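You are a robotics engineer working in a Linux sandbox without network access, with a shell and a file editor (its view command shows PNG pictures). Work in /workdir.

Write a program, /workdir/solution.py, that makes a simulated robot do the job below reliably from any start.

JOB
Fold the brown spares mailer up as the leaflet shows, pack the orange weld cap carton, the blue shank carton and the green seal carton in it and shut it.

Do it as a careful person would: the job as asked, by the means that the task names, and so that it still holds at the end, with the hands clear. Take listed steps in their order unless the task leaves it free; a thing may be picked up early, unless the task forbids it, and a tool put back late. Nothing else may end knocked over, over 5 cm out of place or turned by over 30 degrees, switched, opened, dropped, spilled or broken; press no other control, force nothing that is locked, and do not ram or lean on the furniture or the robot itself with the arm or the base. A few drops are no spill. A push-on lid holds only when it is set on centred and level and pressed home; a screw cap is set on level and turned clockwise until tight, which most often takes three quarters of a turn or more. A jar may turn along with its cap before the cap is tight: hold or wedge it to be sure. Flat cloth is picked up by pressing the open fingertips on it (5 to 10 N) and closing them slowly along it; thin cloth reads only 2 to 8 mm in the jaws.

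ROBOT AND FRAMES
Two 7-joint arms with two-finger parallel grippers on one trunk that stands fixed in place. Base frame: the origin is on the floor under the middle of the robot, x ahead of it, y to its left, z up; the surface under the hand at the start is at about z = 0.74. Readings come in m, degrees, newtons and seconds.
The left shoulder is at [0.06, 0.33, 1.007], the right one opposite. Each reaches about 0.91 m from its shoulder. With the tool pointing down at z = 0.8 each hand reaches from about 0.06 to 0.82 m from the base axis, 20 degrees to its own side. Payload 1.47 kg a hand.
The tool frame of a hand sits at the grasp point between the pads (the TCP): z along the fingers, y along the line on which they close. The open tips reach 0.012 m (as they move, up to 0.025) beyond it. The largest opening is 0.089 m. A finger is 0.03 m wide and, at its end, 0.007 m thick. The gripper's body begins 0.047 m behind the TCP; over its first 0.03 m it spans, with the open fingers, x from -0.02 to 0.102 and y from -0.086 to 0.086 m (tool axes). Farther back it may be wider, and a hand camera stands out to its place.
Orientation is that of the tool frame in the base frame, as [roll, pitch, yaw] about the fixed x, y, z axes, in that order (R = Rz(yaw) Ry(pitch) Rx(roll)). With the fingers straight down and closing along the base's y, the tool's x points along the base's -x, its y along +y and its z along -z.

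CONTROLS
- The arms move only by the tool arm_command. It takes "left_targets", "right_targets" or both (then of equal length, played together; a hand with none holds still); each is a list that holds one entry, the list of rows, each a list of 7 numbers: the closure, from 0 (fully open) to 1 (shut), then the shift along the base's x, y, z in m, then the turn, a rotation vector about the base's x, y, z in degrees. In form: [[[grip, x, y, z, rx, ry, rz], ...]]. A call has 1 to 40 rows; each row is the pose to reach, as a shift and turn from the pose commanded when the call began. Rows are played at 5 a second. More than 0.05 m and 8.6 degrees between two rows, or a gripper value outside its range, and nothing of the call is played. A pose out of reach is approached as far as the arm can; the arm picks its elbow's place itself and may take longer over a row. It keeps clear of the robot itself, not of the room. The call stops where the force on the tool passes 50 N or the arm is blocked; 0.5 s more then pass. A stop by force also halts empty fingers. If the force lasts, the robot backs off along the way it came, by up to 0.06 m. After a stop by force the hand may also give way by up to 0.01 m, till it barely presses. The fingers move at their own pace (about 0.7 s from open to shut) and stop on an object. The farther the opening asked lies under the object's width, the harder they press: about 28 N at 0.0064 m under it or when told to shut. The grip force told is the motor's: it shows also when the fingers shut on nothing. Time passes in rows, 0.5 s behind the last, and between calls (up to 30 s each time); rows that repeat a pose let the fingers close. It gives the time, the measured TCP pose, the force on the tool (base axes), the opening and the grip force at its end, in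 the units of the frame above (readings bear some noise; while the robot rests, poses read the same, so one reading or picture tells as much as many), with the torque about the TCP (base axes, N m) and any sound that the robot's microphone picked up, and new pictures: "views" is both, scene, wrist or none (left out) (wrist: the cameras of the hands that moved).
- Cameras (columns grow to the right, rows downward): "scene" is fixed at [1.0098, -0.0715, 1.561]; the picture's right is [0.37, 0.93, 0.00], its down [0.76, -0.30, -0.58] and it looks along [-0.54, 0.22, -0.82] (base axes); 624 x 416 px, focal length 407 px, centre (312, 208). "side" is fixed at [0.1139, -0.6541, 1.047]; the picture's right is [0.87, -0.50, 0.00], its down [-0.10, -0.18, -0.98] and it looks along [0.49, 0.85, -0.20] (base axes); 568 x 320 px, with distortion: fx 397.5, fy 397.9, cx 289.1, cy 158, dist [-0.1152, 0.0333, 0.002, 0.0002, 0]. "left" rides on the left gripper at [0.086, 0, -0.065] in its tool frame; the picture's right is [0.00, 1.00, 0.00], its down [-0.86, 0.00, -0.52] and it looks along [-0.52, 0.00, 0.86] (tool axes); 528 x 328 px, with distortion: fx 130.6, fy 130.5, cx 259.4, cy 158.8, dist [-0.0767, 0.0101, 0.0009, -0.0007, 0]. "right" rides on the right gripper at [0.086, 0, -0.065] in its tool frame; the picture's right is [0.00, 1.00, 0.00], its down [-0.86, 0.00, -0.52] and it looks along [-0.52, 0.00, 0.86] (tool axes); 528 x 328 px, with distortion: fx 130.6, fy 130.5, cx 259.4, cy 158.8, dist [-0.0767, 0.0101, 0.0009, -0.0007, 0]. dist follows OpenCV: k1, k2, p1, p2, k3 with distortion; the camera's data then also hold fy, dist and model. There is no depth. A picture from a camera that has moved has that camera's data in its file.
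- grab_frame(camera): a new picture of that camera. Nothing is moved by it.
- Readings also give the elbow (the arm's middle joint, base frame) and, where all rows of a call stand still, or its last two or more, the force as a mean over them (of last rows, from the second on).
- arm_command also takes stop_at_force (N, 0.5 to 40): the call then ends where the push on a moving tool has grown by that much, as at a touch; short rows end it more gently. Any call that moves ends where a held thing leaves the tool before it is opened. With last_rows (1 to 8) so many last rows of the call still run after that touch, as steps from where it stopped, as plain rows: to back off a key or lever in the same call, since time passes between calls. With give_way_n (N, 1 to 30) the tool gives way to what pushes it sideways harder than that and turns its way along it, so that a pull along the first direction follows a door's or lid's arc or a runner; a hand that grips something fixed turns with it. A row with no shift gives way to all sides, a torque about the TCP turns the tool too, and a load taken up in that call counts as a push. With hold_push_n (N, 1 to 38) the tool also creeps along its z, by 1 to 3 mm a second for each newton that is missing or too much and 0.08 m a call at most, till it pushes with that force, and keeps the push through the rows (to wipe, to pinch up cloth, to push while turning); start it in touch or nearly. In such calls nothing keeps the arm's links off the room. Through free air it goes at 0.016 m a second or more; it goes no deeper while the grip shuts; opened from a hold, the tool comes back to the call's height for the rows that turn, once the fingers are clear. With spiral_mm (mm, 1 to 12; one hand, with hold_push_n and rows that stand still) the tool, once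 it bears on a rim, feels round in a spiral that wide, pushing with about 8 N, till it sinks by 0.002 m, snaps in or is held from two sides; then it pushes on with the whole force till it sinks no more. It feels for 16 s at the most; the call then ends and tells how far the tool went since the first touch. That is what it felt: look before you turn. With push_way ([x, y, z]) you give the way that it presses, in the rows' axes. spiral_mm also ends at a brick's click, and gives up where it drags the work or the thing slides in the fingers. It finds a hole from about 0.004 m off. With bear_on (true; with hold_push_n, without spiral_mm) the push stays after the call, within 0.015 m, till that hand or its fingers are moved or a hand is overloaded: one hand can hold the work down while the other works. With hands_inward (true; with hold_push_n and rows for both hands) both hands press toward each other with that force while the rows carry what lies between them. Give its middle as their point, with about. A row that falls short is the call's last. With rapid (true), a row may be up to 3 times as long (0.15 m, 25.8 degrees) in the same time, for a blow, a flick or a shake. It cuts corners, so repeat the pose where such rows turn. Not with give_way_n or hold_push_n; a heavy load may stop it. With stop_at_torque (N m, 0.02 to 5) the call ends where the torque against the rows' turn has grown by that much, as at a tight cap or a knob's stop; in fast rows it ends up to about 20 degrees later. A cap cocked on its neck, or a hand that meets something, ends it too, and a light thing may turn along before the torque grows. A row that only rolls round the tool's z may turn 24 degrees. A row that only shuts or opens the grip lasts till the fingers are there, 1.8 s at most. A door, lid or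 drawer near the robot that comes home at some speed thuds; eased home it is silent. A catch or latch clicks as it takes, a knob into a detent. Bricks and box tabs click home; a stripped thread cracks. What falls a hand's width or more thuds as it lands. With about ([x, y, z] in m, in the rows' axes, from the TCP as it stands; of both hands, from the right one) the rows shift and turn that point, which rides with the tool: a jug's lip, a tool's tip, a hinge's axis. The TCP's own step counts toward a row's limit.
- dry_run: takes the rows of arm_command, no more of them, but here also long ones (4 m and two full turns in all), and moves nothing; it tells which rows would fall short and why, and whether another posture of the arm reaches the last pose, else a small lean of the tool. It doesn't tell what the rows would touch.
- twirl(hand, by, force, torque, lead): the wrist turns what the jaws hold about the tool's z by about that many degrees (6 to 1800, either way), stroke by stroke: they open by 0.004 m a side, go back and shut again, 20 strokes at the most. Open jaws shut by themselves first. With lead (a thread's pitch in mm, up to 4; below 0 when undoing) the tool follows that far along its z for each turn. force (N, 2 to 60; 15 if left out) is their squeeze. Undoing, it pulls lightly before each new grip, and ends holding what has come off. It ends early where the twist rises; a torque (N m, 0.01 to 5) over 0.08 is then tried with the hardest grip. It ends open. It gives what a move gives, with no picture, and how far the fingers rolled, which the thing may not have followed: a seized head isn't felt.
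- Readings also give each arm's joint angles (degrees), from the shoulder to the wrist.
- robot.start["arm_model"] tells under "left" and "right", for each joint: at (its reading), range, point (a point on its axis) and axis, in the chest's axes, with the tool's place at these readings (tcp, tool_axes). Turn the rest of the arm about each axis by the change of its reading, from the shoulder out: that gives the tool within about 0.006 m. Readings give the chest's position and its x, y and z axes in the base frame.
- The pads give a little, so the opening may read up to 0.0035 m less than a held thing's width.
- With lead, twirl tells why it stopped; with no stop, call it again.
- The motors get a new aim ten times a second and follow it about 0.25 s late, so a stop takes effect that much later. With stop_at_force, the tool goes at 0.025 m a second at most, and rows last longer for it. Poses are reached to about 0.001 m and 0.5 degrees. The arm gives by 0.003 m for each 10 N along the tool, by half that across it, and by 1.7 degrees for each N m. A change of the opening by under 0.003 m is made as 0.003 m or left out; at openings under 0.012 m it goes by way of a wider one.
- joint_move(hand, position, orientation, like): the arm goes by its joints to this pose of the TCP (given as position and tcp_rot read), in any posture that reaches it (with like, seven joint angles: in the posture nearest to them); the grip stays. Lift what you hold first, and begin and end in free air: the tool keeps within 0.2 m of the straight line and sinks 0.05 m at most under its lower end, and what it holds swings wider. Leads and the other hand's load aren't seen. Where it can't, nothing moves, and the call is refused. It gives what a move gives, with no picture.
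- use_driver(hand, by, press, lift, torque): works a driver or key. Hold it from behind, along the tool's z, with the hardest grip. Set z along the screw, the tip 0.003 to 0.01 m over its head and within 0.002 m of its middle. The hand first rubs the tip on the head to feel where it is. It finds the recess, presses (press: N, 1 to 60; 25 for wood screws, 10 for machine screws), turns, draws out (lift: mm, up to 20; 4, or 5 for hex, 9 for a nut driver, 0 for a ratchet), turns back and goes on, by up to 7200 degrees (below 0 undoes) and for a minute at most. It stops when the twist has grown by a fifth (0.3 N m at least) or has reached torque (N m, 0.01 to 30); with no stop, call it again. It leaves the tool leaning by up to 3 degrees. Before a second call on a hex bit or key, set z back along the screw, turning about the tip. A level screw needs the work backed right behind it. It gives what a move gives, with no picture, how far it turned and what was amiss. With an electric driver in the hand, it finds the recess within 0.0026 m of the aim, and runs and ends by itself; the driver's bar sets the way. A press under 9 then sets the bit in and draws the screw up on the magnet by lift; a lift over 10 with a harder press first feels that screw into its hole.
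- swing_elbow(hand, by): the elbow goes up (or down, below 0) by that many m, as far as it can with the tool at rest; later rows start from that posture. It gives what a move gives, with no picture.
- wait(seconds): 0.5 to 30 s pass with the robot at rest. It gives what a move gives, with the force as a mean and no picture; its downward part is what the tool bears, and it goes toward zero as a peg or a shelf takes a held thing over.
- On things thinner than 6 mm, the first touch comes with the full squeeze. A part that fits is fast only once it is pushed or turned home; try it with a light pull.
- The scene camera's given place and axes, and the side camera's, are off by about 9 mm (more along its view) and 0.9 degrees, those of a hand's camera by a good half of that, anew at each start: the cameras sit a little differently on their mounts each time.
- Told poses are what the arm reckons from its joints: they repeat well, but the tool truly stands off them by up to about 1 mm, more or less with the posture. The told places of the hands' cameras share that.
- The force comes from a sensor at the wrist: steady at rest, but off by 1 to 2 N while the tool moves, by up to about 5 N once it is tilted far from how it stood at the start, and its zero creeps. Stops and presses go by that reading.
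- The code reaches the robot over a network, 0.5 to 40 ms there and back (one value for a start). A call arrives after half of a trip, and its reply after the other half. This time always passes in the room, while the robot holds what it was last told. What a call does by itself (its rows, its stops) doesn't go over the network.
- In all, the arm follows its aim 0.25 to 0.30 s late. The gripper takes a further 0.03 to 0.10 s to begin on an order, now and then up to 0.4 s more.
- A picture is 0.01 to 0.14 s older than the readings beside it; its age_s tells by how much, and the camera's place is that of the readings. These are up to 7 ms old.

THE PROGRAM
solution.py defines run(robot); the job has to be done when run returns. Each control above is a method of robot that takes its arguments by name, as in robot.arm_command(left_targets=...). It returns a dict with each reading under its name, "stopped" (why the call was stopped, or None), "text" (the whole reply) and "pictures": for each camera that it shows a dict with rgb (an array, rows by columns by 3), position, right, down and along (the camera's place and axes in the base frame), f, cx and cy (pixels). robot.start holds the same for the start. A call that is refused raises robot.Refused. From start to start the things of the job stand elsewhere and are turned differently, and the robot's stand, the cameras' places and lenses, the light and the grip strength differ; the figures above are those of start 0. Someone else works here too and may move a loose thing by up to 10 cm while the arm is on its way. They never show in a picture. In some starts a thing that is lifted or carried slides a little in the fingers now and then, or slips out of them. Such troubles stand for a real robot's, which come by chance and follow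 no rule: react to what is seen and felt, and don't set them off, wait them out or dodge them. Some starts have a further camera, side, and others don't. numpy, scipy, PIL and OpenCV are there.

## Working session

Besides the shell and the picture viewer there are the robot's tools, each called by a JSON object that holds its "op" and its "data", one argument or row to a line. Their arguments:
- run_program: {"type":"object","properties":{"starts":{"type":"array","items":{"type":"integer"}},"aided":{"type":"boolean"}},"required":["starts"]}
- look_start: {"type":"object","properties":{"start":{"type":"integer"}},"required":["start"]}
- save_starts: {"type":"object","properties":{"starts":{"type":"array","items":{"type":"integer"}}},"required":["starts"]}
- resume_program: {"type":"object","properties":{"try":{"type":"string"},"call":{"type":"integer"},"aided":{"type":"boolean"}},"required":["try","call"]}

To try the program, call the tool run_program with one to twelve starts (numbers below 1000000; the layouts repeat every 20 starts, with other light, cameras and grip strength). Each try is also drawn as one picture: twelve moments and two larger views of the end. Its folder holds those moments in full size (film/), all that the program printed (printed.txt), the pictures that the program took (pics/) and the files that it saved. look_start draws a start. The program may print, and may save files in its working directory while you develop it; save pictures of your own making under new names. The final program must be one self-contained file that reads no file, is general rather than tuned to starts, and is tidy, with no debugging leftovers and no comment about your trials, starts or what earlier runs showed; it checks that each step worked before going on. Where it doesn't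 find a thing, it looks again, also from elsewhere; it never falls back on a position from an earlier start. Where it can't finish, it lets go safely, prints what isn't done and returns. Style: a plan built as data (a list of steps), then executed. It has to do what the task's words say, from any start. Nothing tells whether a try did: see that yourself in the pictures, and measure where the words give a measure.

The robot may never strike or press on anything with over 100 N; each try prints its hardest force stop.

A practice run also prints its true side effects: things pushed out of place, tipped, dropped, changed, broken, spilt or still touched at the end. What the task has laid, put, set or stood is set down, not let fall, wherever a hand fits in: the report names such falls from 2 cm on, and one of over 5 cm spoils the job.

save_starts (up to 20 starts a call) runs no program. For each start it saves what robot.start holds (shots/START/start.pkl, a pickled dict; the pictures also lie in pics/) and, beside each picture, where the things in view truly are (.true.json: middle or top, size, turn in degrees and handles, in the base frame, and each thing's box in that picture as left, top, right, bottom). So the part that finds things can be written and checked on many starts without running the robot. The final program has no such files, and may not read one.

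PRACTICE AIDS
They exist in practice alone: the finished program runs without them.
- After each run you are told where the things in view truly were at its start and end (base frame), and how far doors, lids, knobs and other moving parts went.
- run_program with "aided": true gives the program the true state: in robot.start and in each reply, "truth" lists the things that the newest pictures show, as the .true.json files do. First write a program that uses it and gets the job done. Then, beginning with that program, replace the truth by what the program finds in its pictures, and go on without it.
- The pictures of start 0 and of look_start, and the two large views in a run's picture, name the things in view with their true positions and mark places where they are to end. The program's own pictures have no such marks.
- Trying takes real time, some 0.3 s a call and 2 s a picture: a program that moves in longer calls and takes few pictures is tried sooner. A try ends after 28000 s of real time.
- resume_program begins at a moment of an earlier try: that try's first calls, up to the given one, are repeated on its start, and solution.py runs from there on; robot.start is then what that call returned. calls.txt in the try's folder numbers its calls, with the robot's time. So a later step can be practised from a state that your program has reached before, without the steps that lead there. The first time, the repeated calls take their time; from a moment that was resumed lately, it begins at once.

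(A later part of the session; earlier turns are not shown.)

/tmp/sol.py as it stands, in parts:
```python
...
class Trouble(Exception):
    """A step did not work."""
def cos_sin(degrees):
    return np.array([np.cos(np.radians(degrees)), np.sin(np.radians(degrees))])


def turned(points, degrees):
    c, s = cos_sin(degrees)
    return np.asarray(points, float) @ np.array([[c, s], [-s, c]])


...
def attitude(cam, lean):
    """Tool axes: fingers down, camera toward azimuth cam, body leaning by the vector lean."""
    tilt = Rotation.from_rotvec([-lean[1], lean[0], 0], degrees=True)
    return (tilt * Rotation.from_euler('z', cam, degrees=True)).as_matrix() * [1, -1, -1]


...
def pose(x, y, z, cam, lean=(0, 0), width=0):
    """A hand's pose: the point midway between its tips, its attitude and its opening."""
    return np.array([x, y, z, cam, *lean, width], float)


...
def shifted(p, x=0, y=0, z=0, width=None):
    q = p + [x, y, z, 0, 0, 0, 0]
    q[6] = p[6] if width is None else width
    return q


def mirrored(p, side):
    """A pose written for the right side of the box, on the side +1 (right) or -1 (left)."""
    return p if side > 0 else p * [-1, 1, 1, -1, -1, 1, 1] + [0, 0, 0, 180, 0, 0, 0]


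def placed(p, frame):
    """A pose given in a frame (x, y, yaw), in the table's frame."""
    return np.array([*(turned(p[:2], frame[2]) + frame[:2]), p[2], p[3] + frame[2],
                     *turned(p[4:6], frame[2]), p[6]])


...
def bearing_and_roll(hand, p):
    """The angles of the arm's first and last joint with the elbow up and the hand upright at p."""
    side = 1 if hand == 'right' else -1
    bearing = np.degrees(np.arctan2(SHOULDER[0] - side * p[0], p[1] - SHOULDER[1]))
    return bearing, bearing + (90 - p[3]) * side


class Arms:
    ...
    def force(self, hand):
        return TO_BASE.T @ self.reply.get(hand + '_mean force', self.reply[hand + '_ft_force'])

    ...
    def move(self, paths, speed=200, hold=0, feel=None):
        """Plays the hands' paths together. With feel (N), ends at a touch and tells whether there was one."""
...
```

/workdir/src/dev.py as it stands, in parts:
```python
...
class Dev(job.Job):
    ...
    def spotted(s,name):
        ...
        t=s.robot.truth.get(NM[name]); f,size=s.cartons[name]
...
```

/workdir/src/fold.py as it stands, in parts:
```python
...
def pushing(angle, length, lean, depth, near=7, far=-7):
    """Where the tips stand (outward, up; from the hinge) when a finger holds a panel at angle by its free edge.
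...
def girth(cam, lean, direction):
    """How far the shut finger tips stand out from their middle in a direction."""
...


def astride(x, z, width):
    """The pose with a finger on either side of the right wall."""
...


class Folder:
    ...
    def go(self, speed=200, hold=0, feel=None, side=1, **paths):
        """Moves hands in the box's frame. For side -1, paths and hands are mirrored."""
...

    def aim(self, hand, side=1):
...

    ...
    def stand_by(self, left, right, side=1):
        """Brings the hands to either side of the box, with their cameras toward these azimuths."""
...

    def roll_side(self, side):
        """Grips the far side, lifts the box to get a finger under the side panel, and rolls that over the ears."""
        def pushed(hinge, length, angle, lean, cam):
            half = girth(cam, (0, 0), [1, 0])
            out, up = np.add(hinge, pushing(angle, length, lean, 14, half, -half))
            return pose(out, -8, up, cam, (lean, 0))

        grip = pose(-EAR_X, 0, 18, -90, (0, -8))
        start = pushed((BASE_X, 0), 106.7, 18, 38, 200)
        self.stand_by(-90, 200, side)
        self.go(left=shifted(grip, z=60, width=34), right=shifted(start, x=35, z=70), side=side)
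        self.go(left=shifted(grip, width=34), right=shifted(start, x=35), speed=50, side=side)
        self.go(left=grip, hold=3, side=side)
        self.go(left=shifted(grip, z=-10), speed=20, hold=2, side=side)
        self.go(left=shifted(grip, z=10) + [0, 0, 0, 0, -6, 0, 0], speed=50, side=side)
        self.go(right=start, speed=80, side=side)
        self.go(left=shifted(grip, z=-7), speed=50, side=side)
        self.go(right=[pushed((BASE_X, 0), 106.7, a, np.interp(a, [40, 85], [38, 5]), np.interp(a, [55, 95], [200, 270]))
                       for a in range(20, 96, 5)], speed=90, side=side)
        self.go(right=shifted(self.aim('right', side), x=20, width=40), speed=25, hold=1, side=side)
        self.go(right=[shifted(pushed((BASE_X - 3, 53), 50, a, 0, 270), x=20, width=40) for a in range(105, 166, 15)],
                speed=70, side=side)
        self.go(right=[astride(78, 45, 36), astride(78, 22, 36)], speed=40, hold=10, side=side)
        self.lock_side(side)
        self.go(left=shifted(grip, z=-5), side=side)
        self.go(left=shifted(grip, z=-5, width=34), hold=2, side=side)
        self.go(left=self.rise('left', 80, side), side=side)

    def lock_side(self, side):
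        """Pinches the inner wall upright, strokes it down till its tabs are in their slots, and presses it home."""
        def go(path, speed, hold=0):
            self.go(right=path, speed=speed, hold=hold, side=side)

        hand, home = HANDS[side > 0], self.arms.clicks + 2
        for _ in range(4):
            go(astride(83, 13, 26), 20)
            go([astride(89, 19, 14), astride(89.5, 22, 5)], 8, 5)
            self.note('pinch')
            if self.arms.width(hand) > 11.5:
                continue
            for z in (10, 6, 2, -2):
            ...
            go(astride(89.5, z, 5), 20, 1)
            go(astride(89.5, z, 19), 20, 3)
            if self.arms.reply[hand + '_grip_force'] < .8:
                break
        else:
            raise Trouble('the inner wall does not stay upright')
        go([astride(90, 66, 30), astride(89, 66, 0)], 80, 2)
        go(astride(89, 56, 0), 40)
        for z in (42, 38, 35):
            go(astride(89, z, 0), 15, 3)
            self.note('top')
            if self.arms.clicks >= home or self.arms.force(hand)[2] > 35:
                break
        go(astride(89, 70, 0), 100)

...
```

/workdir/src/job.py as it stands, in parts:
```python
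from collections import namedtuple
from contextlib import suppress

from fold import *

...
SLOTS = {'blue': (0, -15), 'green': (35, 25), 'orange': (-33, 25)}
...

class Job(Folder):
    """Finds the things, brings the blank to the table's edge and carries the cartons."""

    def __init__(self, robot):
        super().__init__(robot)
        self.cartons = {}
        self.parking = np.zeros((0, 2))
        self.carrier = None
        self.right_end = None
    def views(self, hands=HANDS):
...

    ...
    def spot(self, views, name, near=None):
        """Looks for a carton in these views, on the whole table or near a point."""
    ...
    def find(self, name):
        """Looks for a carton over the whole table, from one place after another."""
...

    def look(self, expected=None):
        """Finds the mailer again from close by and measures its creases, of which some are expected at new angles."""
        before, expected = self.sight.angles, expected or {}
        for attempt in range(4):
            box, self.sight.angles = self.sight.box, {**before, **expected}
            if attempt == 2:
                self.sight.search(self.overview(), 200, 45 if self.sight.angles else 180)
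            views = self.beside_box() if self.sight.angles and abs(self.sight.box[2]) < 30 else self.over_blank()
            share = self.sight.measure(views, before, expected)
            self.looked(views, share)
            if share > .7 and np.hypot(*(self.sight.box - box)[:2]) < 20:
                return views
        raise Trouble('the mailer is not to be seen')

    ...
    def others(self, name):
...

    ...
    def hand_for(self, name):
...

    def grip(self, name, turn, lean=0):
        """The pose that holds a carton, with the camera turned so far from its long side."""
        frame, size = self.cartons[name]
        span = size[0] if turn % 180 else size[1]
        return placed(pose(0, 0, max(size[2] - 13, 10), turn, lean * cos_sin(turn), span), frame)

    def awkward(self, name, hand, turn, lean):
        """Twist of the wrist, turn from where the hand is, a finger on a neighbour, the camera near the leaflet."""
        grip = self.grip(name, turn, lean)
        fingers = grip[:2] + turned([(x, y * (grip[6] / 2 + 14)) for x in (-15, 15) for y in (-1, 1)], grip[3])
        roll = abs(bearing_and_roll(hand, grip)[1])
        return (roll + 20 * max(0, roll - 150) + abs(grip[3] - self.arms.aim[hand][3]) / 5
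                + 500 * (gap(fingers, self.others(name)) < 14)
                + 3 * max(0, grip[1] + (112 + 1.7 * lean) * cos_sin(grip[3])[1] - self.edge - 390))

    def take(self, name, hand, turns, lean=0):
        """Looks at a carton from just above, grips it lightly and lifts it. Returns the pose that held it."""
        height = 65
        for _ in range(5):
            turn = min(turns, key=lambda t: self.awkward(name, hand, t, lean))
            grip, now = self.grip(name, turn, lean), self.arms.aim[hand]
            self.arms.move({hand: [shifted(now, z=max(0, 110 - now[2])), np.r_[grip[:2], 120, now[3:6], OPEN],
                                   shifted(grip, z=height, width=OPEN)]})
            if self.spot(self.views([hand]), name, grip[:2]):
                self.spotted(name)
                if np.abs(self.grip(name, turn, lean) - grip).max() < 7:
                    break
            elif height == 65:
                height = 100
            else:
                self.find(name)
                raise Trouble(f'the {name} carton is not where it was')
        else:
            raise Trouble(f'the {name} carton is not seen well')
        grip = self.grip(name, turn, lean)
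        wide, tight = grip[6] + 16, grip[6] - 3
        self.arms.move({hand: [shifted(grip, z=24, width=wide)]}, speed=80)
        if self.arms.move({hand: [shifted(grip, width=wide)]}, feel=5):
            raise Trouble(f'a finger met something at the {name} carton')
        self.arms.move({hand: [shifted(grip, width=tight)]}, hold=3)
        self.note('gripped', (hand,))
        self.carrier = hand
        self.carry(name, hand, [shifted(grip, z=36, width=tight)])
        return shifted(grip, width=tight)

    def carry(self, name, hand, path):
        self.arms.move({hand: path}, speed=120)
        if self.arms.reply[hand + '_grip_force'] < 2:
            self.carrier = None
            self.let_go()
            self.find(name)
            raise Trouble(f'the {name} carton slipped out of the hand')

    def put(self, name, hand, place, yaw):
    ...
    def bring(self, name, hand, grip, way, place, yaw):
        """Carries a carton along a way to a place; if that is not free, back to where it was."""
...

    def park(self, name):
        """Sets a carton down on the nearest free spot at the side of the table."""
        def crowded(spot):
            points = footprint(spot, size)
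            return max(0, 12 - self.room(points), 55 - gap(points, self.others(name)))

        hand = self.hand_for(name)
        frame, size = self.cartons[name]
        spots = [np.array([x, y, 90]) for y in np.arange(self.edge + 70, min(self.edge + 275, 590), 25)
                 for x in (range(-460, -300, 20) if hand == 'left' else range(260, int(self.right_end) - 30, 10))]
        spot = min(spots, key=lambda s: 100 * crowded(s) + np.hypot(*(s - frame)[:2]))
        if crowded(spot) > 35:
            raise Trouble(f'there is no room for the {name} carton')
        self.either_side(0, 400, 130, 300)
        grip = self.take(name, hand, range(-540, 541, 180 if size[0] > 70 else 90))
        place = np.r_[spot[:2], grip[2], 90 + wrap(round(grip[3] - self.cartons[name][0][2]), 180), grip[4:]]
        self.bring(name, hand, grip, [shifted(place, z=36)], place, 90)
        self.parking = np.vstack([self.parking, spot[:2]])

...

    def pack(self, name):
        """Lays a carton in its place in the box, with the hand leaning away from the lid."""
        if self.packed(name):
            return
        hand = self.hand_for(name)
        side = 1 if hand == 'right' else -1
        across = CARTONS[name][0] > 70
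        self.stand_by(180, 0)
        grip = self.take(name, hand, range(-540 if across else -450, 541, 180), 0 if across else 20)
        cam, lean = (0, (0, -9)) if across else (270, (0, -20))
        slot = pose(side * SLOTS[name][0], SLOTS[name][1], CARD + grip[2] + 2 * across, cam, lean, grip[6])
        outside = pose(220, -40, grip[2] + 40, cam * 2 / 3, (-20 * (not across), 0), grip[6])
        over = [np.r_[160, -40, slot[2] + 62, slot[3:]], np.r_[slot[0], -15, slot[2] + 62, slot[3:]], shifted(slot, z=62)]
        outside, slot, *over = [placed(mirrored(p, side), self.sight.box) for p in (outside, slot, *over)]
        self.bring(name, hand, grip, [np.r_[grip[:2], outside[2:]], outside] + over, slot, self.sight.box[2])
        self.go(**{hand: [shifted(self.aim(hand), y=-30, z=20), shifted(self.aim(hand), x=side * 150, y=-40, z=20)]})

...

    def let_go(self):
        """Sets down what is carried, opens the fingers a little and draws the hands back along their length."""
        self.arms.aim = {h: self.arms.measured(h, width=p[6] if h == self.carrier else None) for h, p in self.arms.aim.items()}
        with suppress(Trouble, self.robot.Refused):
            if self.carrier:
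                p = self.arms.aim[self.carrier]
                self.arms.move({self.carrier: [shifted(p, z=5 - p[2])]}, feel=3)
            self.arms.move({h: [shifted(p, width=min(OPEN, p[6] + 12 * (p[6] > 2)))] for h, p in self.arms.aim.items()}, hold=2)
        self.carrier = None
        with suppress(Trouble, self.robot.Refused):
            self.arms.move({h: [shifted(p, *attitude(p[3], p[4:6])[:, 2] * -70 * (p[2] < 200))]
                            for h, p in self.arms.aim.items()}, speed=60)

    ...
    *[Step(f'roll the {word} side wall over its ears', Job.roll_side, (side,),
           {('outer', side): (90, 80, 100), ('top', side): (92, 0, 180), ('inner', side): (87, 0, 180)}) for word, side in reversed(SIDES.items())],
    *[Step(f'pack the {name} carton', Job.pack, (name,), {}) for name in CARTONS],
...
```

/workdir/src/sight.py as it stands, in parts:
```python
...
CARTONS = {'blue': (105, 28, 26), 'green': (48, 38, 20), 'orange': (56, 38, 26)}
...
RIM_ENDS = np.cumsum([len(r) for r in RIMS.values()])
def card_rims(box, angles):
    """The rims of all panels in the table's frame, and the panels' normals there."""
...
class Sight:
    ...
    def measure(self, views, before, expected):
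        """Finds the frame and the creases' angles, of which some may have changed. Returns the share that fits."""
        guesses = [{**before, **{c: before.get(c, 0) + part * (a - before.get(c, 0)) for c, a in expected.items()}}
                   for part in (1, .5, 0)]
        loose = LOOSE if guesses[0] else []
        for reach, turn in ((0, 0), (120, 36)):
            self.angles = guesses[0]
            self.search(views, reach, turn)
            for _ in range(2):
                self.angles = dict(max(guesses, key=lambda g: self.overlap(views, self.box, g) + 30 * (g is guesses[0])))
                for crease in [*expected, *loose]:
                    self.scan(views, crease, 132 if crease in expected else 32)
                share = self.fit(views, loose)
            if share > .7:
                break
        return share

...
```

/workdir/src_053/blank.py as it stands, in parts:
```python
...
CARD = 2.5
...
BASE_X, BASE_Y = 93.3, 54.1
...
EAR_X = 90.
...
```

```bash
cd /workdir/src; cp -r ../src ../src_073; python3 - <<'E'
def rep(a,b):
    global s
    assert s.count(a)==1,(s.count(a),a)
    s=s.replace(a,b)
def between(a,b): return s[s.index(a):s.index(b,s.index(a))]
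s=open('fold.py').read()
rep(between("    def roll_side(","    def lock_side("),'''    def roll_side(self, side):
        """Grips the far side, rolls a side panel over its ears and locks it."""
        grip = pose(-EAR_X, 0, 18, -90, (0, -8))
        angles = self.sight.angles
        curled = angles.get(('outer', side), 0) > 20 and angles['top', side] + angles['inner', side] > 45
        self.stand_by(-90, 270 if curled else 200, side)
        self.go(left=shifted(grip, z=60, width=34), side=side)
        self.go(left=shifted(grip, width=34), speed=50, side=side)
        self.go(left=grip, hold=3, side=side)
        self.go(left=shifted(grip, z=-10), speed=20, hold=2, side=side)
        (self.close_side if curled else self.raise_side)(grip, side)
        self.ease_holder(side)
        self.go(right=[astride(78, 45, 36), astride(78, 22, 36)], speed=40, hold=10, side=side)
        self.ease_holder(side)
        self.lock_side(side)
        self.go(left=shifted(self.aim('left', side), width=34), hold=2, side=side)
        self.go(left=self.rise('left', 80, side), side=side)

    def ease_holder(self, side):
        """Leaves only a light press on the far side: more would tip the front and back walls into the way."""
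        rise = np.clip((self.arms.force(HANDS[side < 0])[2] - 1.5) / 1.9, -2, 12)
        self.go(left=shifted(self.aim('left', side), z=rise), speed=20, hold=1, side=side)

    def raise_side(self, grip, side):
        """Lifts the box to get a finger under the flat side panel, and folds that up and over."""
        def pushed(hinge, length, angle, lean, cam):
            half = girth(cam, (0, 0), [1, 0])
            out, up = np.add(hinge, pushing(angle, length, lean, 14, half, -half))
            return pose(out, -8, up, cam, (lean, 0))

        start = pushed((BASE_X, 0), 106.7, 18, 38, 200)
        self.go(right=shifted(start, x=35, z=70), side=side)
        self.go(left=shifted(grip, z=10) + [0, 0, 0, 0, -6, 0, 0], right=shifted(start, x=35), speed=50, side=side)
        self.go(right=start, speed=80, side=side)
        self.go(left=shifted(grip, z=-6), speed=50, side=side)
        self.go(right=[pushed((BASE_X, 0), 106.7, a, np.interp(a, [40, 85], [38, 5]), np.interp(a, [55, 95], [200, 270]))
                       for a in range(20, 96, 5)], speed=90, side=side)
        self.go(right=shifted(self.aim('right', side), x=20, width=40), speed=25, hold=1, side=side)
        self.go(right=[shifted(pushed((BASE_X - 3, 53), 50, a, 0, 270), x=20, width=40) for a in range(105, 166, 15)],
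                speed=70, side=side)

    def close_side(self, grip, side):
        """Pushes a side panel that has sprung half open upright with one finger, while the other reaches over it."""
        def pushed(angle, width):
            out, up = pushing(angle, 53, 25, 14, -width / 2, -width / 2 - 7)
            return pose(BASE_X + out, -8, up, 270, (25, -5), width)

        self.go(left=shifted(grip, z=-6), right=shifted(pushed(35, 80), x=15, z=70), side=side)
        self.go(right=[shifted(pushed(35, 80), x=15)] + [pushed(a, 80) for a in range(35, 91, 5)], speed=50, side=side)
        self.go(right=pushed(90, 46), speed=12, hold=1, side=side)

''')
rep("        for z in (42, 38, 35):","        for z in (42, 38):")
open('fold.py','w').write(s)

s=open('job.py').read()
rep("class Job(Folder):",'''def within_hand(points, p):
    """Whether any of these points lies within the fingers, the body or the camera of a hand at the pose p."""
    x, y, up = ((points - p[:3]) @ attitude(p[3], p[4:6]) * [1, 1, -1]).T
    y, half = np.abs(y), p[6] / 2
    return np.any((up > 0) & (np.abs(x) < 18) & (y > half - 5) & (y < half + 12)
                  | (up > 55) & (np.abs(x) < 35) & (y < 53 + .75 * half)
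                  | (up > 95) & (np.abs(x) < 58) & (y < 55) | (up > 85) & (np.abs(x - 60) < 58) & (y < 24))


class Job(Folder):''')
rep("if share > .7 and np.hypot","if share > .55 and np.hypot")
rep(between("    def grip(self","        grip = self.grip(name, turn, lean)\n        wide, tight"),'''    def grip(self, name, turn, lean):
        """The pose that holds a carton, with the camera turned so far from its long side; lean goes by the camera."""
        frame, size = self.cartons[name]
        span = size[0] if turn % 180 else size[1]
        return placed(pose(0, 0, max(size[2] - 13, 10), turn, turned(lean, turn), span), frame)

    def obstacles(self, name):
        """Points on the mailer and on the tops of the other cartons."""
        panels = np.split(card_rims(self.sight.box, self.sight.angles)[0], RIM_ENDS[:-1])
        tops = self.others(name)
        return np.vstack([*panels, *[(p + p.mean(0)) / 2 for p in panels], np.c_[tops, np.full(len(tops), 26)]])

    def best_grip(self, name, hand, turns, leans):
        """The turn and lean that keep the hand off everything, its wrist untwisted and its camera off the leaflet."""
        def awkward(way):
            grip = self.grip(name, *way)
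            roll = abs(bearing_and_roll(hand, grip)[1])
            hits = sum(within_hand(obstacles, shifted(grip, z=z, width=grip[6] + 12)) for z in (0, 30, 65))
            return (roll + 20 * max(0, roll - 150) + abs(grip[3] - self.arms.aim[hand][3]) / 5 + np.abs(way[1]) @ [2, 8]
                    + 500 * hits + 3 * max(0, grip[1] + (112 + 1.7 * way[1][0]) * cos_sin(grip[3])[1] - self.edge - 390))

        obstacles = self.obstacles(name)
        return min(product(turns, leans), key=awkward)

    def by_box(self, name):
        """Whether a carton lies in the folded box or close by it."""
        return bool(self.sight.angles.get('back', 0) > 60 and abs(self.cartons[name][0][0] - self.sight.box[0]) < 190)

    def take(self, name, hand, turns, leans):
        """Looks at a carton from just above, grips it lightly and lifts it. Returns the pose that held it."""
        height, by_box = 65, self.by_box(name)
        for _ in range(5):
            turn, lean = self.best_grip(name, hand, turns, leans)
            grip, now = self.grip(name, turn, lean), self.arms.aim[hand]
            over = shifted(grip, z=height, width=grip[6] + 12 if by_box else OPEN)
            free = [self.sight.box[0] + (250 if hand == 'right' else -250) if by_box else grip[0], grip[1], 120]
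            detour = [shifted(now, z=max(0, 110 - now[2])), np.r_[free, now[3:]], np.r_[free, over[3:]]]
            self.arms.move({hand: detour * int(np.abs(over - now).max() > 20) + [over]})
            if self.spot(self.views([hand]), name, grip[:2]):
                self.spotted(name)
                if self.by_box(name) > by_box:
                    raise Trouble(f'the {name} carton lies by the box')
                if np.abs(self.grip(name, turn, lean) - grip).max() < 7:
                    break
            elif height == 65:
                height = 100
            else:
                self.find(name)
                raise Trouble(f'the {name} carton is not where it was')
        else:
            raise Trouble(f'the {name} carton is not seen well')
''')
rep("wide, tight = grip[6] + 16, grip[6] - 3\n        self.arms.move({hand: [shifted(grip, z=24, width=wide)]}, speed=80)",
    "wide, tight = grip[6] + (12 if by_box else 16), grip[6] - 3\n        self.arms.move({hand: [shifted(grip, z=50 if by_box else 24, width=wide)]}, speed=80)")
rep('''            self.let_go()
            self.find(name)
''','''            self.let_go()
            if not self.spot(self.views([hand]), name, self.arms.aim[hand][:2]):
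                self.find(name)
''')
rep("range(-540, 541, 180 if size[0] > 70 else 90))","self.turns(name), [(0, 0)])")
rep("    def grip(self, name, turn, lean):",'''    def turns(self, name):
        return range(-540, 541, 180 if self.cartons[name][1][0] > 70 else 90)

    def grip(self, name, turn, lean):''')
rep(between("    def pack(self","    def let_go("),'''    def fetch(self, name):
        """Takes a carton that lies in the box or by it, and sets it down well beside it."""
        hand = self.hand_for(name)
        self.stand_by(180, 0)
        grip = self.take(name, hand, self.turns(name), list(product((0, 20, 35), (0, 9, -9))))
        place = np.r_[self.sight.box[:2] + [215 if hand == 'right' else -215, -25], grip[2:]]
        way = [shifted(grip, z=62), np.r_[place[0], grip[1], grip[2] + 62, grip[3:]], shifted(place, z=36)]
        self.bring(name, hand, grip, way, place, self.cartons[name][0][2])

    def pack(self, name):
        """Lays a carton in its place in the box, with the hand leaning away from the lid."""
        if self.by_box(name):
            self.fetch(name)
        hand = self.hand_for(name)
        side = 1 if hand == 'right' else -1
        across = CARTONS[name][0] > 70
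        self.stand_by(180, 0)
        grip = self.take(name, hand, range(-540 if across else -450, 541, 180), [(0 if across else 20, 0)])
        cam, lean = (0, (0, -9)) if across else (270, (0, -20))
        slot = pose(side * SLOTS[name][0], SLOTS[name][1], CARD + grip[2] + 2 * across, cam, lean, grip[6])
        outside = pose(220, -40, grip[2] + 30, cam * 2 / 3, (-20 * (not across), 0), grip[6])
        over = [np.r_[175, slot[1] - 15, slot[2] + 58, slot[3:]], np.r_[120, slot[1], slot[2] + 58, slot[3:]], shifted(slot, z=58)]
        outside, slot, *over = [placed(mirrored(p, side), self.sight.box) for p in (outside, slot, *over)]
        self.bring(name, hand, grip, [np.r_[grip[:2], outside[2:]], outside] + over, slot, self.sight.box[2])
        self.go(**{hand: [shifted(self.aim(hand), y=-30, z=20), shifted(self.aim(hand), x=side * 150, y=-40, z=20)]})

''')
rep("('outer', side): (90, 80, 100)","('outer', side): (90, 80, 135)")
rep("from contextlib import suppress\n","from contextlib import suppress\nfrom itertools import product\n")
open('job.py','w').write(s)
s=open('head.txt').read()
rep("from contextlib import suppress\n","from contextlib import suppress\nfrom itertools import product\n")
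open('head.txt','w').write(s)
s=open('sight.py').read()
rep("            if share > .7:\n","            if share > .65:\n")
open('sight.py','w').write(s)
E
cat clear.py
```

```text
"""offline clearance between gripper and panels"""
from blank import *
np.set_printoptions(precision=1,suppress=True,linewidth=200)
def _box(x0,x1,y0,y1,h0,h1,step=4):
    g=[np.linspace(a,b,max(2,int(abs(b-a)/step)+2)) for a,b in((x0,x1),(y0,y1),(h0,h1))]
    P=np.stack(np.meshgrid(*g,indexing='ij'),-1); m=np.ones(P.shape[:3],bool); m[1:-1,1:-1,1:-1]=False
    return P[m]
def grip_pts(w):
    """tool frame points (x, y, height above tip)"""
    o={}; h=w/2; fl=np.interp(w,[0,45,89],[50,70,82]); d=np.interp(w,[0,45,89],[0,1.5,16.8])
    f=[_box(-15,15,h,h+7,0,10,2),_box(-15,15,h,h+12,10,42,3)]
    for t in np.linspace(0,1,6): f.append(_box(-15,15,h+(12-8)*1+t*(fl-h-16),h+12+t*(fl-h-12),42+20*t,46+20*t,4))
    f.append(_box(-15,15,fl-20,fl,62,100,5))
    f=np.vstack(f); o['fin']=np.vstack([f,f*[1,-1,1]]); 
    o['tip']=o['fin'][o['fin'][:,2]<=42]; o['knuckle']=o['fin'][o['fin'][:,2]>42]; del o['fin']
    o['body']=np.vstack([_box(-26,26,-52,52,72-d,105-d,6),_box(-55,35,-52,52,105-d,145-d,6),_box(-42,42,-42,42,145-d,260-d,8)])
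    o['cam']=np.vstack([_box(82,112,-22,22,90-d,120-d,5),_box(35,100,-15,15,115-d,150-d,6)])
    return o
def world(p):
    R=attitude(p[3],p[4:6]); return {k:(v*[1,1,-1])@R.T+p[:3] for k,v in grip_pts(p[6]).items()}
def pdist(P,poly):
    poly=np.array(poly,float); a=poly; b=np.roll(poly,-1,0); e=b-a
    d=P[:,None,:2]-a; t=np.clip((d*e).sum(-1)/(e*e).sum(-1),0,1); dd=np.linalg.norm(d-t[...,None]*e,axis=-1).min(1)
    cr=e[:,0]*d[...,1]-e[:,1]*d[...,0]; ins=(cr>=0).all(1)|(cr<=0).all(1)
    return np.hypot(np.where(ins,0,dd),P[:,2]-HINGE_Z)-CARD/2
def nm(k): return k if isinstance(k,str) else k[0]+'-+'[k[1]>0]
def clr(p,ang,lim=8,skip=(),extra=()):
    W=world(p); pl=panel_places(ang); o=[]
    for k,(_,_,_,poly) in PANELS.items():
        if k in skip: continue
        R,t=pl[k]
        for part,P in W.items():
            d=pdist((P-t)@R,poly).min()
            if d<lim: o.append(f'{part}/{nm(k)}:{d:.0f}')
    for part,P in W.items():
        if P[:,2].min()<(0 if part=='tip' else lim): o.append(f'{part}/table:{P[:,2].min():.0f}')
        for n,c,s in extra:
            d=np.linalg.norm(np.maximum(np.abs(P-c)-np.array(s)/2,0),axis=1).min()
            if d<lim: o.append(f'{part}/{n}:{d:.0f}')
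    return ' '.join(o)
def hh(p,q):
    from scipy.spatial import cKDTree
    return cKDTree(np.vstack(list(world(p).values()))).query(np.vstack(list(world(q).values())))[0].min()
def state(front=84,back=84,lid=0,tuck=0,fe=(0,0),be=(0,0),wing=(0,0),chain=((0,0,0),(0,0,0))):
    a=dict(front=front,back=back,lid=lid,tuck=tuck)
    for i,s in enumerate((-1,1)):
        a['front ear',s]=fe[i]; a['back ear',s]=be[i]; a['wing',s]=wing[i]
        for n,v in zip(('outer','top','inner'),chain[i]): a[n,s]=v
    return a
def draw(file,items,scale=1.3):
    """items: list of (angles,[poses]); three orthographic views each"""
    rows=[]
    for ang,ps in items:
        pl=panel_places(ang); ims=[]
        for ax in ((0,2),(1,2),(0,1)):
            im=np.full((int(260*scale),int(340*scale),3),255,np.uint8)
            off=np.array([170,20 if ax[1]==2 else 130])
            px=lambda P:np.int32(np.c_[(P[:,ax[0]]+off[0])*scale,im.shape[0]-(P[:,ax[1]]+off[1])*scale])
            for p,c in zip(ps,((200,120,120),(120,190,120))):
                for P in world(p).values():
                    for u in px(P): cv2.circle(im,tuple(map(int,u)),0,c)
            for k,(_,_,_,poly) in PANELS.items():
                R,t=pl[k]; cv2.polylines(im,[px(np.c_[poly,np.full(len(poly),HINGE_Z)]@R.T+t)],True,(20,60,160))
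            ims.append(im)
        rows.append(np.hstack(ims))
    cv2.imwrite(file,np.vstack(rows))
```

```bash
cd /workdir; ls; ls src; wc -l src/*; cat D B X L
```

```text
B
D
L
X
geo.py
mont.py
pics
rect.py
runs
shots
solution.py
src
src_049
src_053
src_073
start0
top.py
v
__pycache__
blank.py
clear.py
cstat.py
ctest.py
dev.py
ex.py
ex_body.py
fake.py
fold.py
head.txt
job.py
lab.py
motion.py
old
ov.py
sight.py
t1.py
vt.py
      0 src/__pycache__
     49 src/blank.py
     66 src/clear.py
     27 src/cstat.py
     21 src/ctest.py
     78 src/dev.py
     17 src/ex.py
     10 src/ex_body.py
     83 src/fake.py
    345 src/fold.py
     15 src/head.txt
    437 src/job.py
    145 src/lab.py
    172 src/motion.py
      0 src/old
      8 src/ov.py
    245 src/sight.py
     11 src/t1.py
     29 src/vt.py
   1758 total
#!/bin/bash
# D "args of dev.main"
printf "import sys; sys.path.insert(0,'/workdir/src')\nimport dev\ndef run(robot): dev.main(robot,$1)\n" > /workdir/solution.py
#!/usr/bin/env python3
"""builds solution.py from src/"""
import re,sys
parts=[open(f'/workdir/src/{n}.py').read() for n in ('motion','blank','sight','fold','job')]
body=[]
for p in parts:
    L=[l for l in p.split('\n') if not re.match(r'(from|import) \S+',l) and not re.match(r'\s*self\.(note|looked|spotted)\(',l) and 'self.miss, self.matches' not in l]
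    body.append('\n'.join(L).strip('\n'))
head=open('/workdir/src/head.txt').read()
src=head+'\n\n\n'.join(body)+'\n'
compile(src,'solution.py','exec')
open(sys.argv[1] if len(sys.argv)>1 else '/workdir/solution.py','w').write(src)
print(src.count('\n'),'lines, longest',max(map(len,src.split('\n'))))
#!/bin/bash
printf "import sys; sys.path.insert(0,'/workdir/src')\nimport dev,ex\ndef run(robot): dev.main(robot,cls=ex.X,$1)\n" > /workdir/solution.py
#!/bin/bash
# L [count] [grep -v pattern]
for d in $(ls -d /workdir/runs/* | tail -${1:-1}); do echo; echo "#### $(basename $d)"; sed 's/  */ /g; s/\[ /[/g; s/ \]/]/g; s/ $//' $d/log.txt | grep -Ev "${2:-XXXX}" | awk '{ if ($0 ~ /^==/ || length($0)>70) printf "\n%s", $0; else printf " %s", $0 }'; done; echowc: src/__pycache__: Is a directory
wc: src/old: Is a directory
```

```bash
cd /workdir; cat src/head.txt; cat src/motion.py src/blank.py
```

```text
"""Folds the spares mailer as its leaflet shows, packs the three cartons in it and shuts it.

PLAN, at the end of the file, lists the steps with the crease angles that each has to leave behind.
The hands' cameras find the things and check each step against a model of the blank.
"""
import re
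from collections import namedtuple
from contextlib import suppress
from itertools import product

import cv2
import numpy as np
from scipy.optimize import least_squares
from scipy.spatial.transform import Rotation

import re

import cv2
import numpy as np
from scipy.spatial.transform import Rotation

HANDS = ('left', 'right')
OPEN = 88.8
TABLE_TOP = 740.
SHOULDER = np.array([330, 60])
TO_BASE = np.array([[0., 1, 0], [-1, 0, 0], [0, 0, 1]])


class Trouble(Exception):
    """A step did not work."""


def cos_sin(degrees):
    return np.array([np.cos(np.radians(degrees)), np.sin(np.radians(degrees))])


def turned(points, degrees):
    c, s = cos_sin(degrees)
    return np.asarray(points, float) @ np.array([[c, s], [-s, c]])


def wrap(degrees, period=360):
    return (degrees + period / 2) % period - period / 2


def attitude(cam, lean):
    """Tool axes: fingers down, camera toward azimuth cam, body leaning by the vector lean."""
    tilt = Rotation.from_rotvec([-lean[1], lean[0], 0], degrees=True)
    return (tilt * Rotation.from_euler('z', cam, degrees=True)).as_matrix() * [1, -1, -1]


def tip_reach(width):
    """How far the finger tips stand beyond the TCP at this opening."""
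    return np.sqrt(55 ** 2 - (width / 2 - 9) ** 2) - 29.9


def pose(x, y, z, cam, lean=(0, 0), width=0):
    """A hand's pose: the point midway between its tips, its attitude and its opening."""
    return np.array([x, y, z, cam, *lean, width], float)


def standing(x, y, z, cam, lean=(0, 0), width=0):
    """The pose whose lowest tip corner is at height z."""
    up = np.abs(attitude(cam, lean)[2])
    return pose(x, y, z + 15 * up[0] + (width / 2 + 7) * up[1], cam, lean, width)


def shifted(p, x=0, y=0, z=0, width=None):
    q = p + [x, y, z, 0, 0, 0, 0]
    q[6] = p[6] if width is None else width
    return q


def mirrored(p, side):
    """A pose written for the right side of the box, on the side +1 (right) or -1 (left)."""
    return p if side > 0 else p * [-1, 1, 1, -1, -1, 1, 1] + [0, 0, 0, 180, 0, 0, 0]


def placed(p, frame):
    """A pose given in a frame (x, y, yaw), in the table's frame."""
    return np.array([*(turned(p[:2], frame[2]) + frame[:2]), p[2], p[3] + frame[2],
                     *turned(p[4:6], frame[2]), p[6]])


def inverse(frame):
    return np.array([*-turned(frame[:2], -frame[2]), -frame[2]])


def bearing_and_roll(hand, p):
    """The angles of the arm's first and last joint with the elbow up and the hand upright at p."""
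    side = 1 if hand == 'right' else -1
    bearing = np.degrees(np.arctan2(SHOULDER[0] - side * p[0], p[1] - SHOULDER[1]))
    return bearing, bearing + (90 - p[3]) * side


class Arms:
    """Moves the hands through poses in the table's frame: mm, x to the right, y ahead, z from the top."""

    def __init__(self, robot):
        self.robot = robot
        self.reply = robot.start
        self.top = TABLE_TOP
        self.clicks = 0
        self.aim = {h: self.measured(h, 270 if h == 'right' else -90) for h in HANDS}

    def tcp(self, p):
        axes = TO_BASE @ attitude(p[3], p[4:6])
        return (TO_BASE @ p[:3] + [0, 0, self.top] - axes[:, 2] * tip_reach(p[6])) / 1000, axes

    def width(self, hand):
        return self.reply[hand + '_grip_width'] * 1000

    def force(self, hand):
        return TO_BASE.T @ self.reply.get(hand + '_mean force', self.reply[hand + '_ft_force'])

    def measured(self, hand, cam=None, width=None):
        cam = self.aim[hand][3] if cam is None else cam
        width = self.width(hand) if width is None else width
        axes = TO_BASE.T @ Rotation.from_euler('xyz', self.reply[hand + '_tcp_rot'], degrees=True).as_matrix()
        tip = TO_BASE.T @ self.reply[hand + '_position'] * 1000 + axes[:, 2] * tip_reach(width)
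        out = np.hypot(*axes[:2, 2])
        lean = -axes[:2, 2] * np.degrees(np.arctan2(out, -axes[2, 2])) / max(out, 1e-9)
        flat = attitude(0, lean).T @ axes[:, 0]
        return pose(*tip - [0, 0, self.top], cam + wrap(np.degrees(np.arctan2(-flat[1], flat[0])) - cam), lean, width)

    def take_stock(self):
        """In free air: where a hand is not at the pose that it was sent to, goes on from where it is."""
        for hand in HANDS:
            seen = self.measured(hand, width=self.aim[hand][6])
            if np.abs(seen - self.aim[hand]).max() > 2.5:
                self.aim[hand] = seen

    def rows(self, paths, speed, hold):
        count = max(map(len, paths.values()))
        paths = {h: np.array([self.aim[h], *p, *[p[-1]] * (count - len(p))]) for h, p in paths.items()}
        rows = {h: [] for h in paths}
        for i in range(count):
            steps = [p[i + 1] - p[i] for p in paths.values()]
            n = max(max(np.linalg.norm(d[:3]) * 5 / speed, (abs(d[3]) + np.hypot(*d[4:6])) / 8) for d in steps)
            for h, p in paths.items():
                rows[h] += list(np.linspace(p[i], p[i + 1], max(1, int(np.ceil(n))) + 1)[1:])
        return {h: r + r[-1:] * hold for h, r in rows.items()}

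    def command(self, hand, rows):
        start, start_axes = self.tcp(self.aim[hand])
        out = []
        for p in rows:
            point, axes = self.tcp(p)
            turn = Rotation.from_matrix(axes @ start_axes.T).as_rotvec(degrees=True)
            out.append([float(np.clip(1 - p[6] / OPEN, 0, 1)), *(point - start).tolist(), *turn.tolist()])
        return [out]

    def move(self, paths, speed=200, hold=0, feel=None):
        """Plays the hands' paths together. With feel (N), ends at a touch and tells whether there was one."""
        rows = self.rows(paths, speed, hold)
        resting = {h: self.aim[h] for h in HANDS if h not in rows}
        options = {} if feel is None else {'stop_at_force': feel}
        while True:
            batch = {h: r[:40] for h, r in rows.items()}
            done = len(next(iter(batch.values())))
            self.reply = self.robot.arm_command(
                **{h + '_targets': self.command(h, r) for h, r in batch.items()}, **options)
            self.clicks += str(self.reply.get('heard')).count('click')
            stopped = self.reply['stopped']
            if stopped or 'short by' in self.reply['text']:
                self.aim = {h: self.measured(h, batch[h][done // 2][3] if h in batch else None,
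                                             self.aim[h][6] if feel or h not in batch else None) for h in HANDS}
                if stopped and feel:
                    return True
                if not stopped or 'held thing' not in stopped:
                    raise Trouble(stopped or 'a pose is out of reach')
                done = max(1, int(re.search(r'row (\d+)', stopped).group(1)) - 1)
                rows.update({h: [p] * len(next(iter(rows.values()))) for h, p in resting.items()})
            else:
                self.aim.update({h: r[-1] for h, r in batch.items()})
            rows = {h: r[done:] for h, r in rows.items()}
            if not next(iter(rows.values())):
                return False

    def swing(self, hand, p):
        """Goes by the joints to a pose in free air, with the elbow up and the wrist untwisted."""
        bearing, roll = bearing_and_roll(hand, p)
        point, axes = self.tcp(shifted(p, width=self.aim[hand][6]))
        self.reply = self.robot.joint_move(
            hand=hand, position=point.tolist(), like=[float(bearing), 0, 0, 115, 0, 70, float(wrap(roll))],
            orientation=Rotation.from_matrix(axes).as_euler('xyz', degrees=True).tolist())
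        self.aim[hand] = shifted(p, width=self.aim[hand][6])
from motion import *

CARD = 2.5
HINGE_Z = 1.4
BASE_X, BASE_Y = 93.3, 54.1
WALL = 50.5
EAR_X = 90.
LID_Y, TUCK_Y = 105.1, 209.7
WING_X = 82.


def make_panels():
    """The flat blank in its own frame (mm; y toward the lid): for each panel its parent, crease and outline."""
    def strip(half, y0, y1):
        return [(-half, y0), (half, y0), (half, y1), (-half, y1)]

    panels = {
        'base': (None, (0, 0), (1, 0), strip(BASE_X, -BASE_Y, BASE_Y)),
        'front': ('base', (0, -BASE_Y), (0, -1), strip(EAR_X, -BASE_Y - WALL, -BASE_Y)),
        'back': ('base', (0, BASE_Y), (0, 1), strip(EAR_X, BASE_Y, LID_Y)),
        'lid': ('back', (0, LID_Y), (0, 1), strip(WING_X, LID_Y, TUCK_Y)),
        'tuck': ('lid', (0, TUCK_Y), (0, 1), [(-79, TUCK_Y), (79, TUCK_Y), (79, 234), (73, 248), (59, 254),
                                              (-59, 254), (-73, 248), (-79, 234)]),
    }
    ear = np.array([(90, 56.5), (140.5, 56.5), (140.5, 85), (115, 101.5), (90, 103)])
    for side in (1, -1):
        for name, parent, outline in (
                ('front ear', 'front', ear * [1, -1]), ('back ear', 'back', ear),
                ('wing', 'lid', [(WING_X, 108), (96, 113), (108, 127), (124, 152), (124, 188), (WING_X, 202)]),
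                ('outer', 'base', [(BASE_X, -54), (144.4, -54), (144.4, 54), (BASE_X, 54)]),
                ('top', ('outer', side), [(144.4, -51), (151.2, -51), (151.2, 51), (144.4, 51)]),
                ('inner', ('top', side), [(151.2, -51), (200, -48), (200, 48), (151.2, 51)])):
            outline = np.multiply(outline, [side, 1])
            panels[name, side] = parent, outline[0], (side, 0), outline
    return panels


PANELS = make_panels()


def panel_places(angles):
    """Each panel's turn and shift from its flat place, for the given angles of the creases."""
    places = {None: (np.eye(3), np.zeros(3))}
    for name, (parent, crease, out, _) in PANELS.items():
        axes, shift = places[parent]
        fold = cv2.Rodrigues(np.radians(angles.get(name, 0.)) * np.array([out[1], -out[0], 0.]))[0]
        pivot = np.array([*crease, HINGE_Z])
        places[name] = axes @ fold, shift + axes @ (pivot - fold @ pivot)
    return places
```

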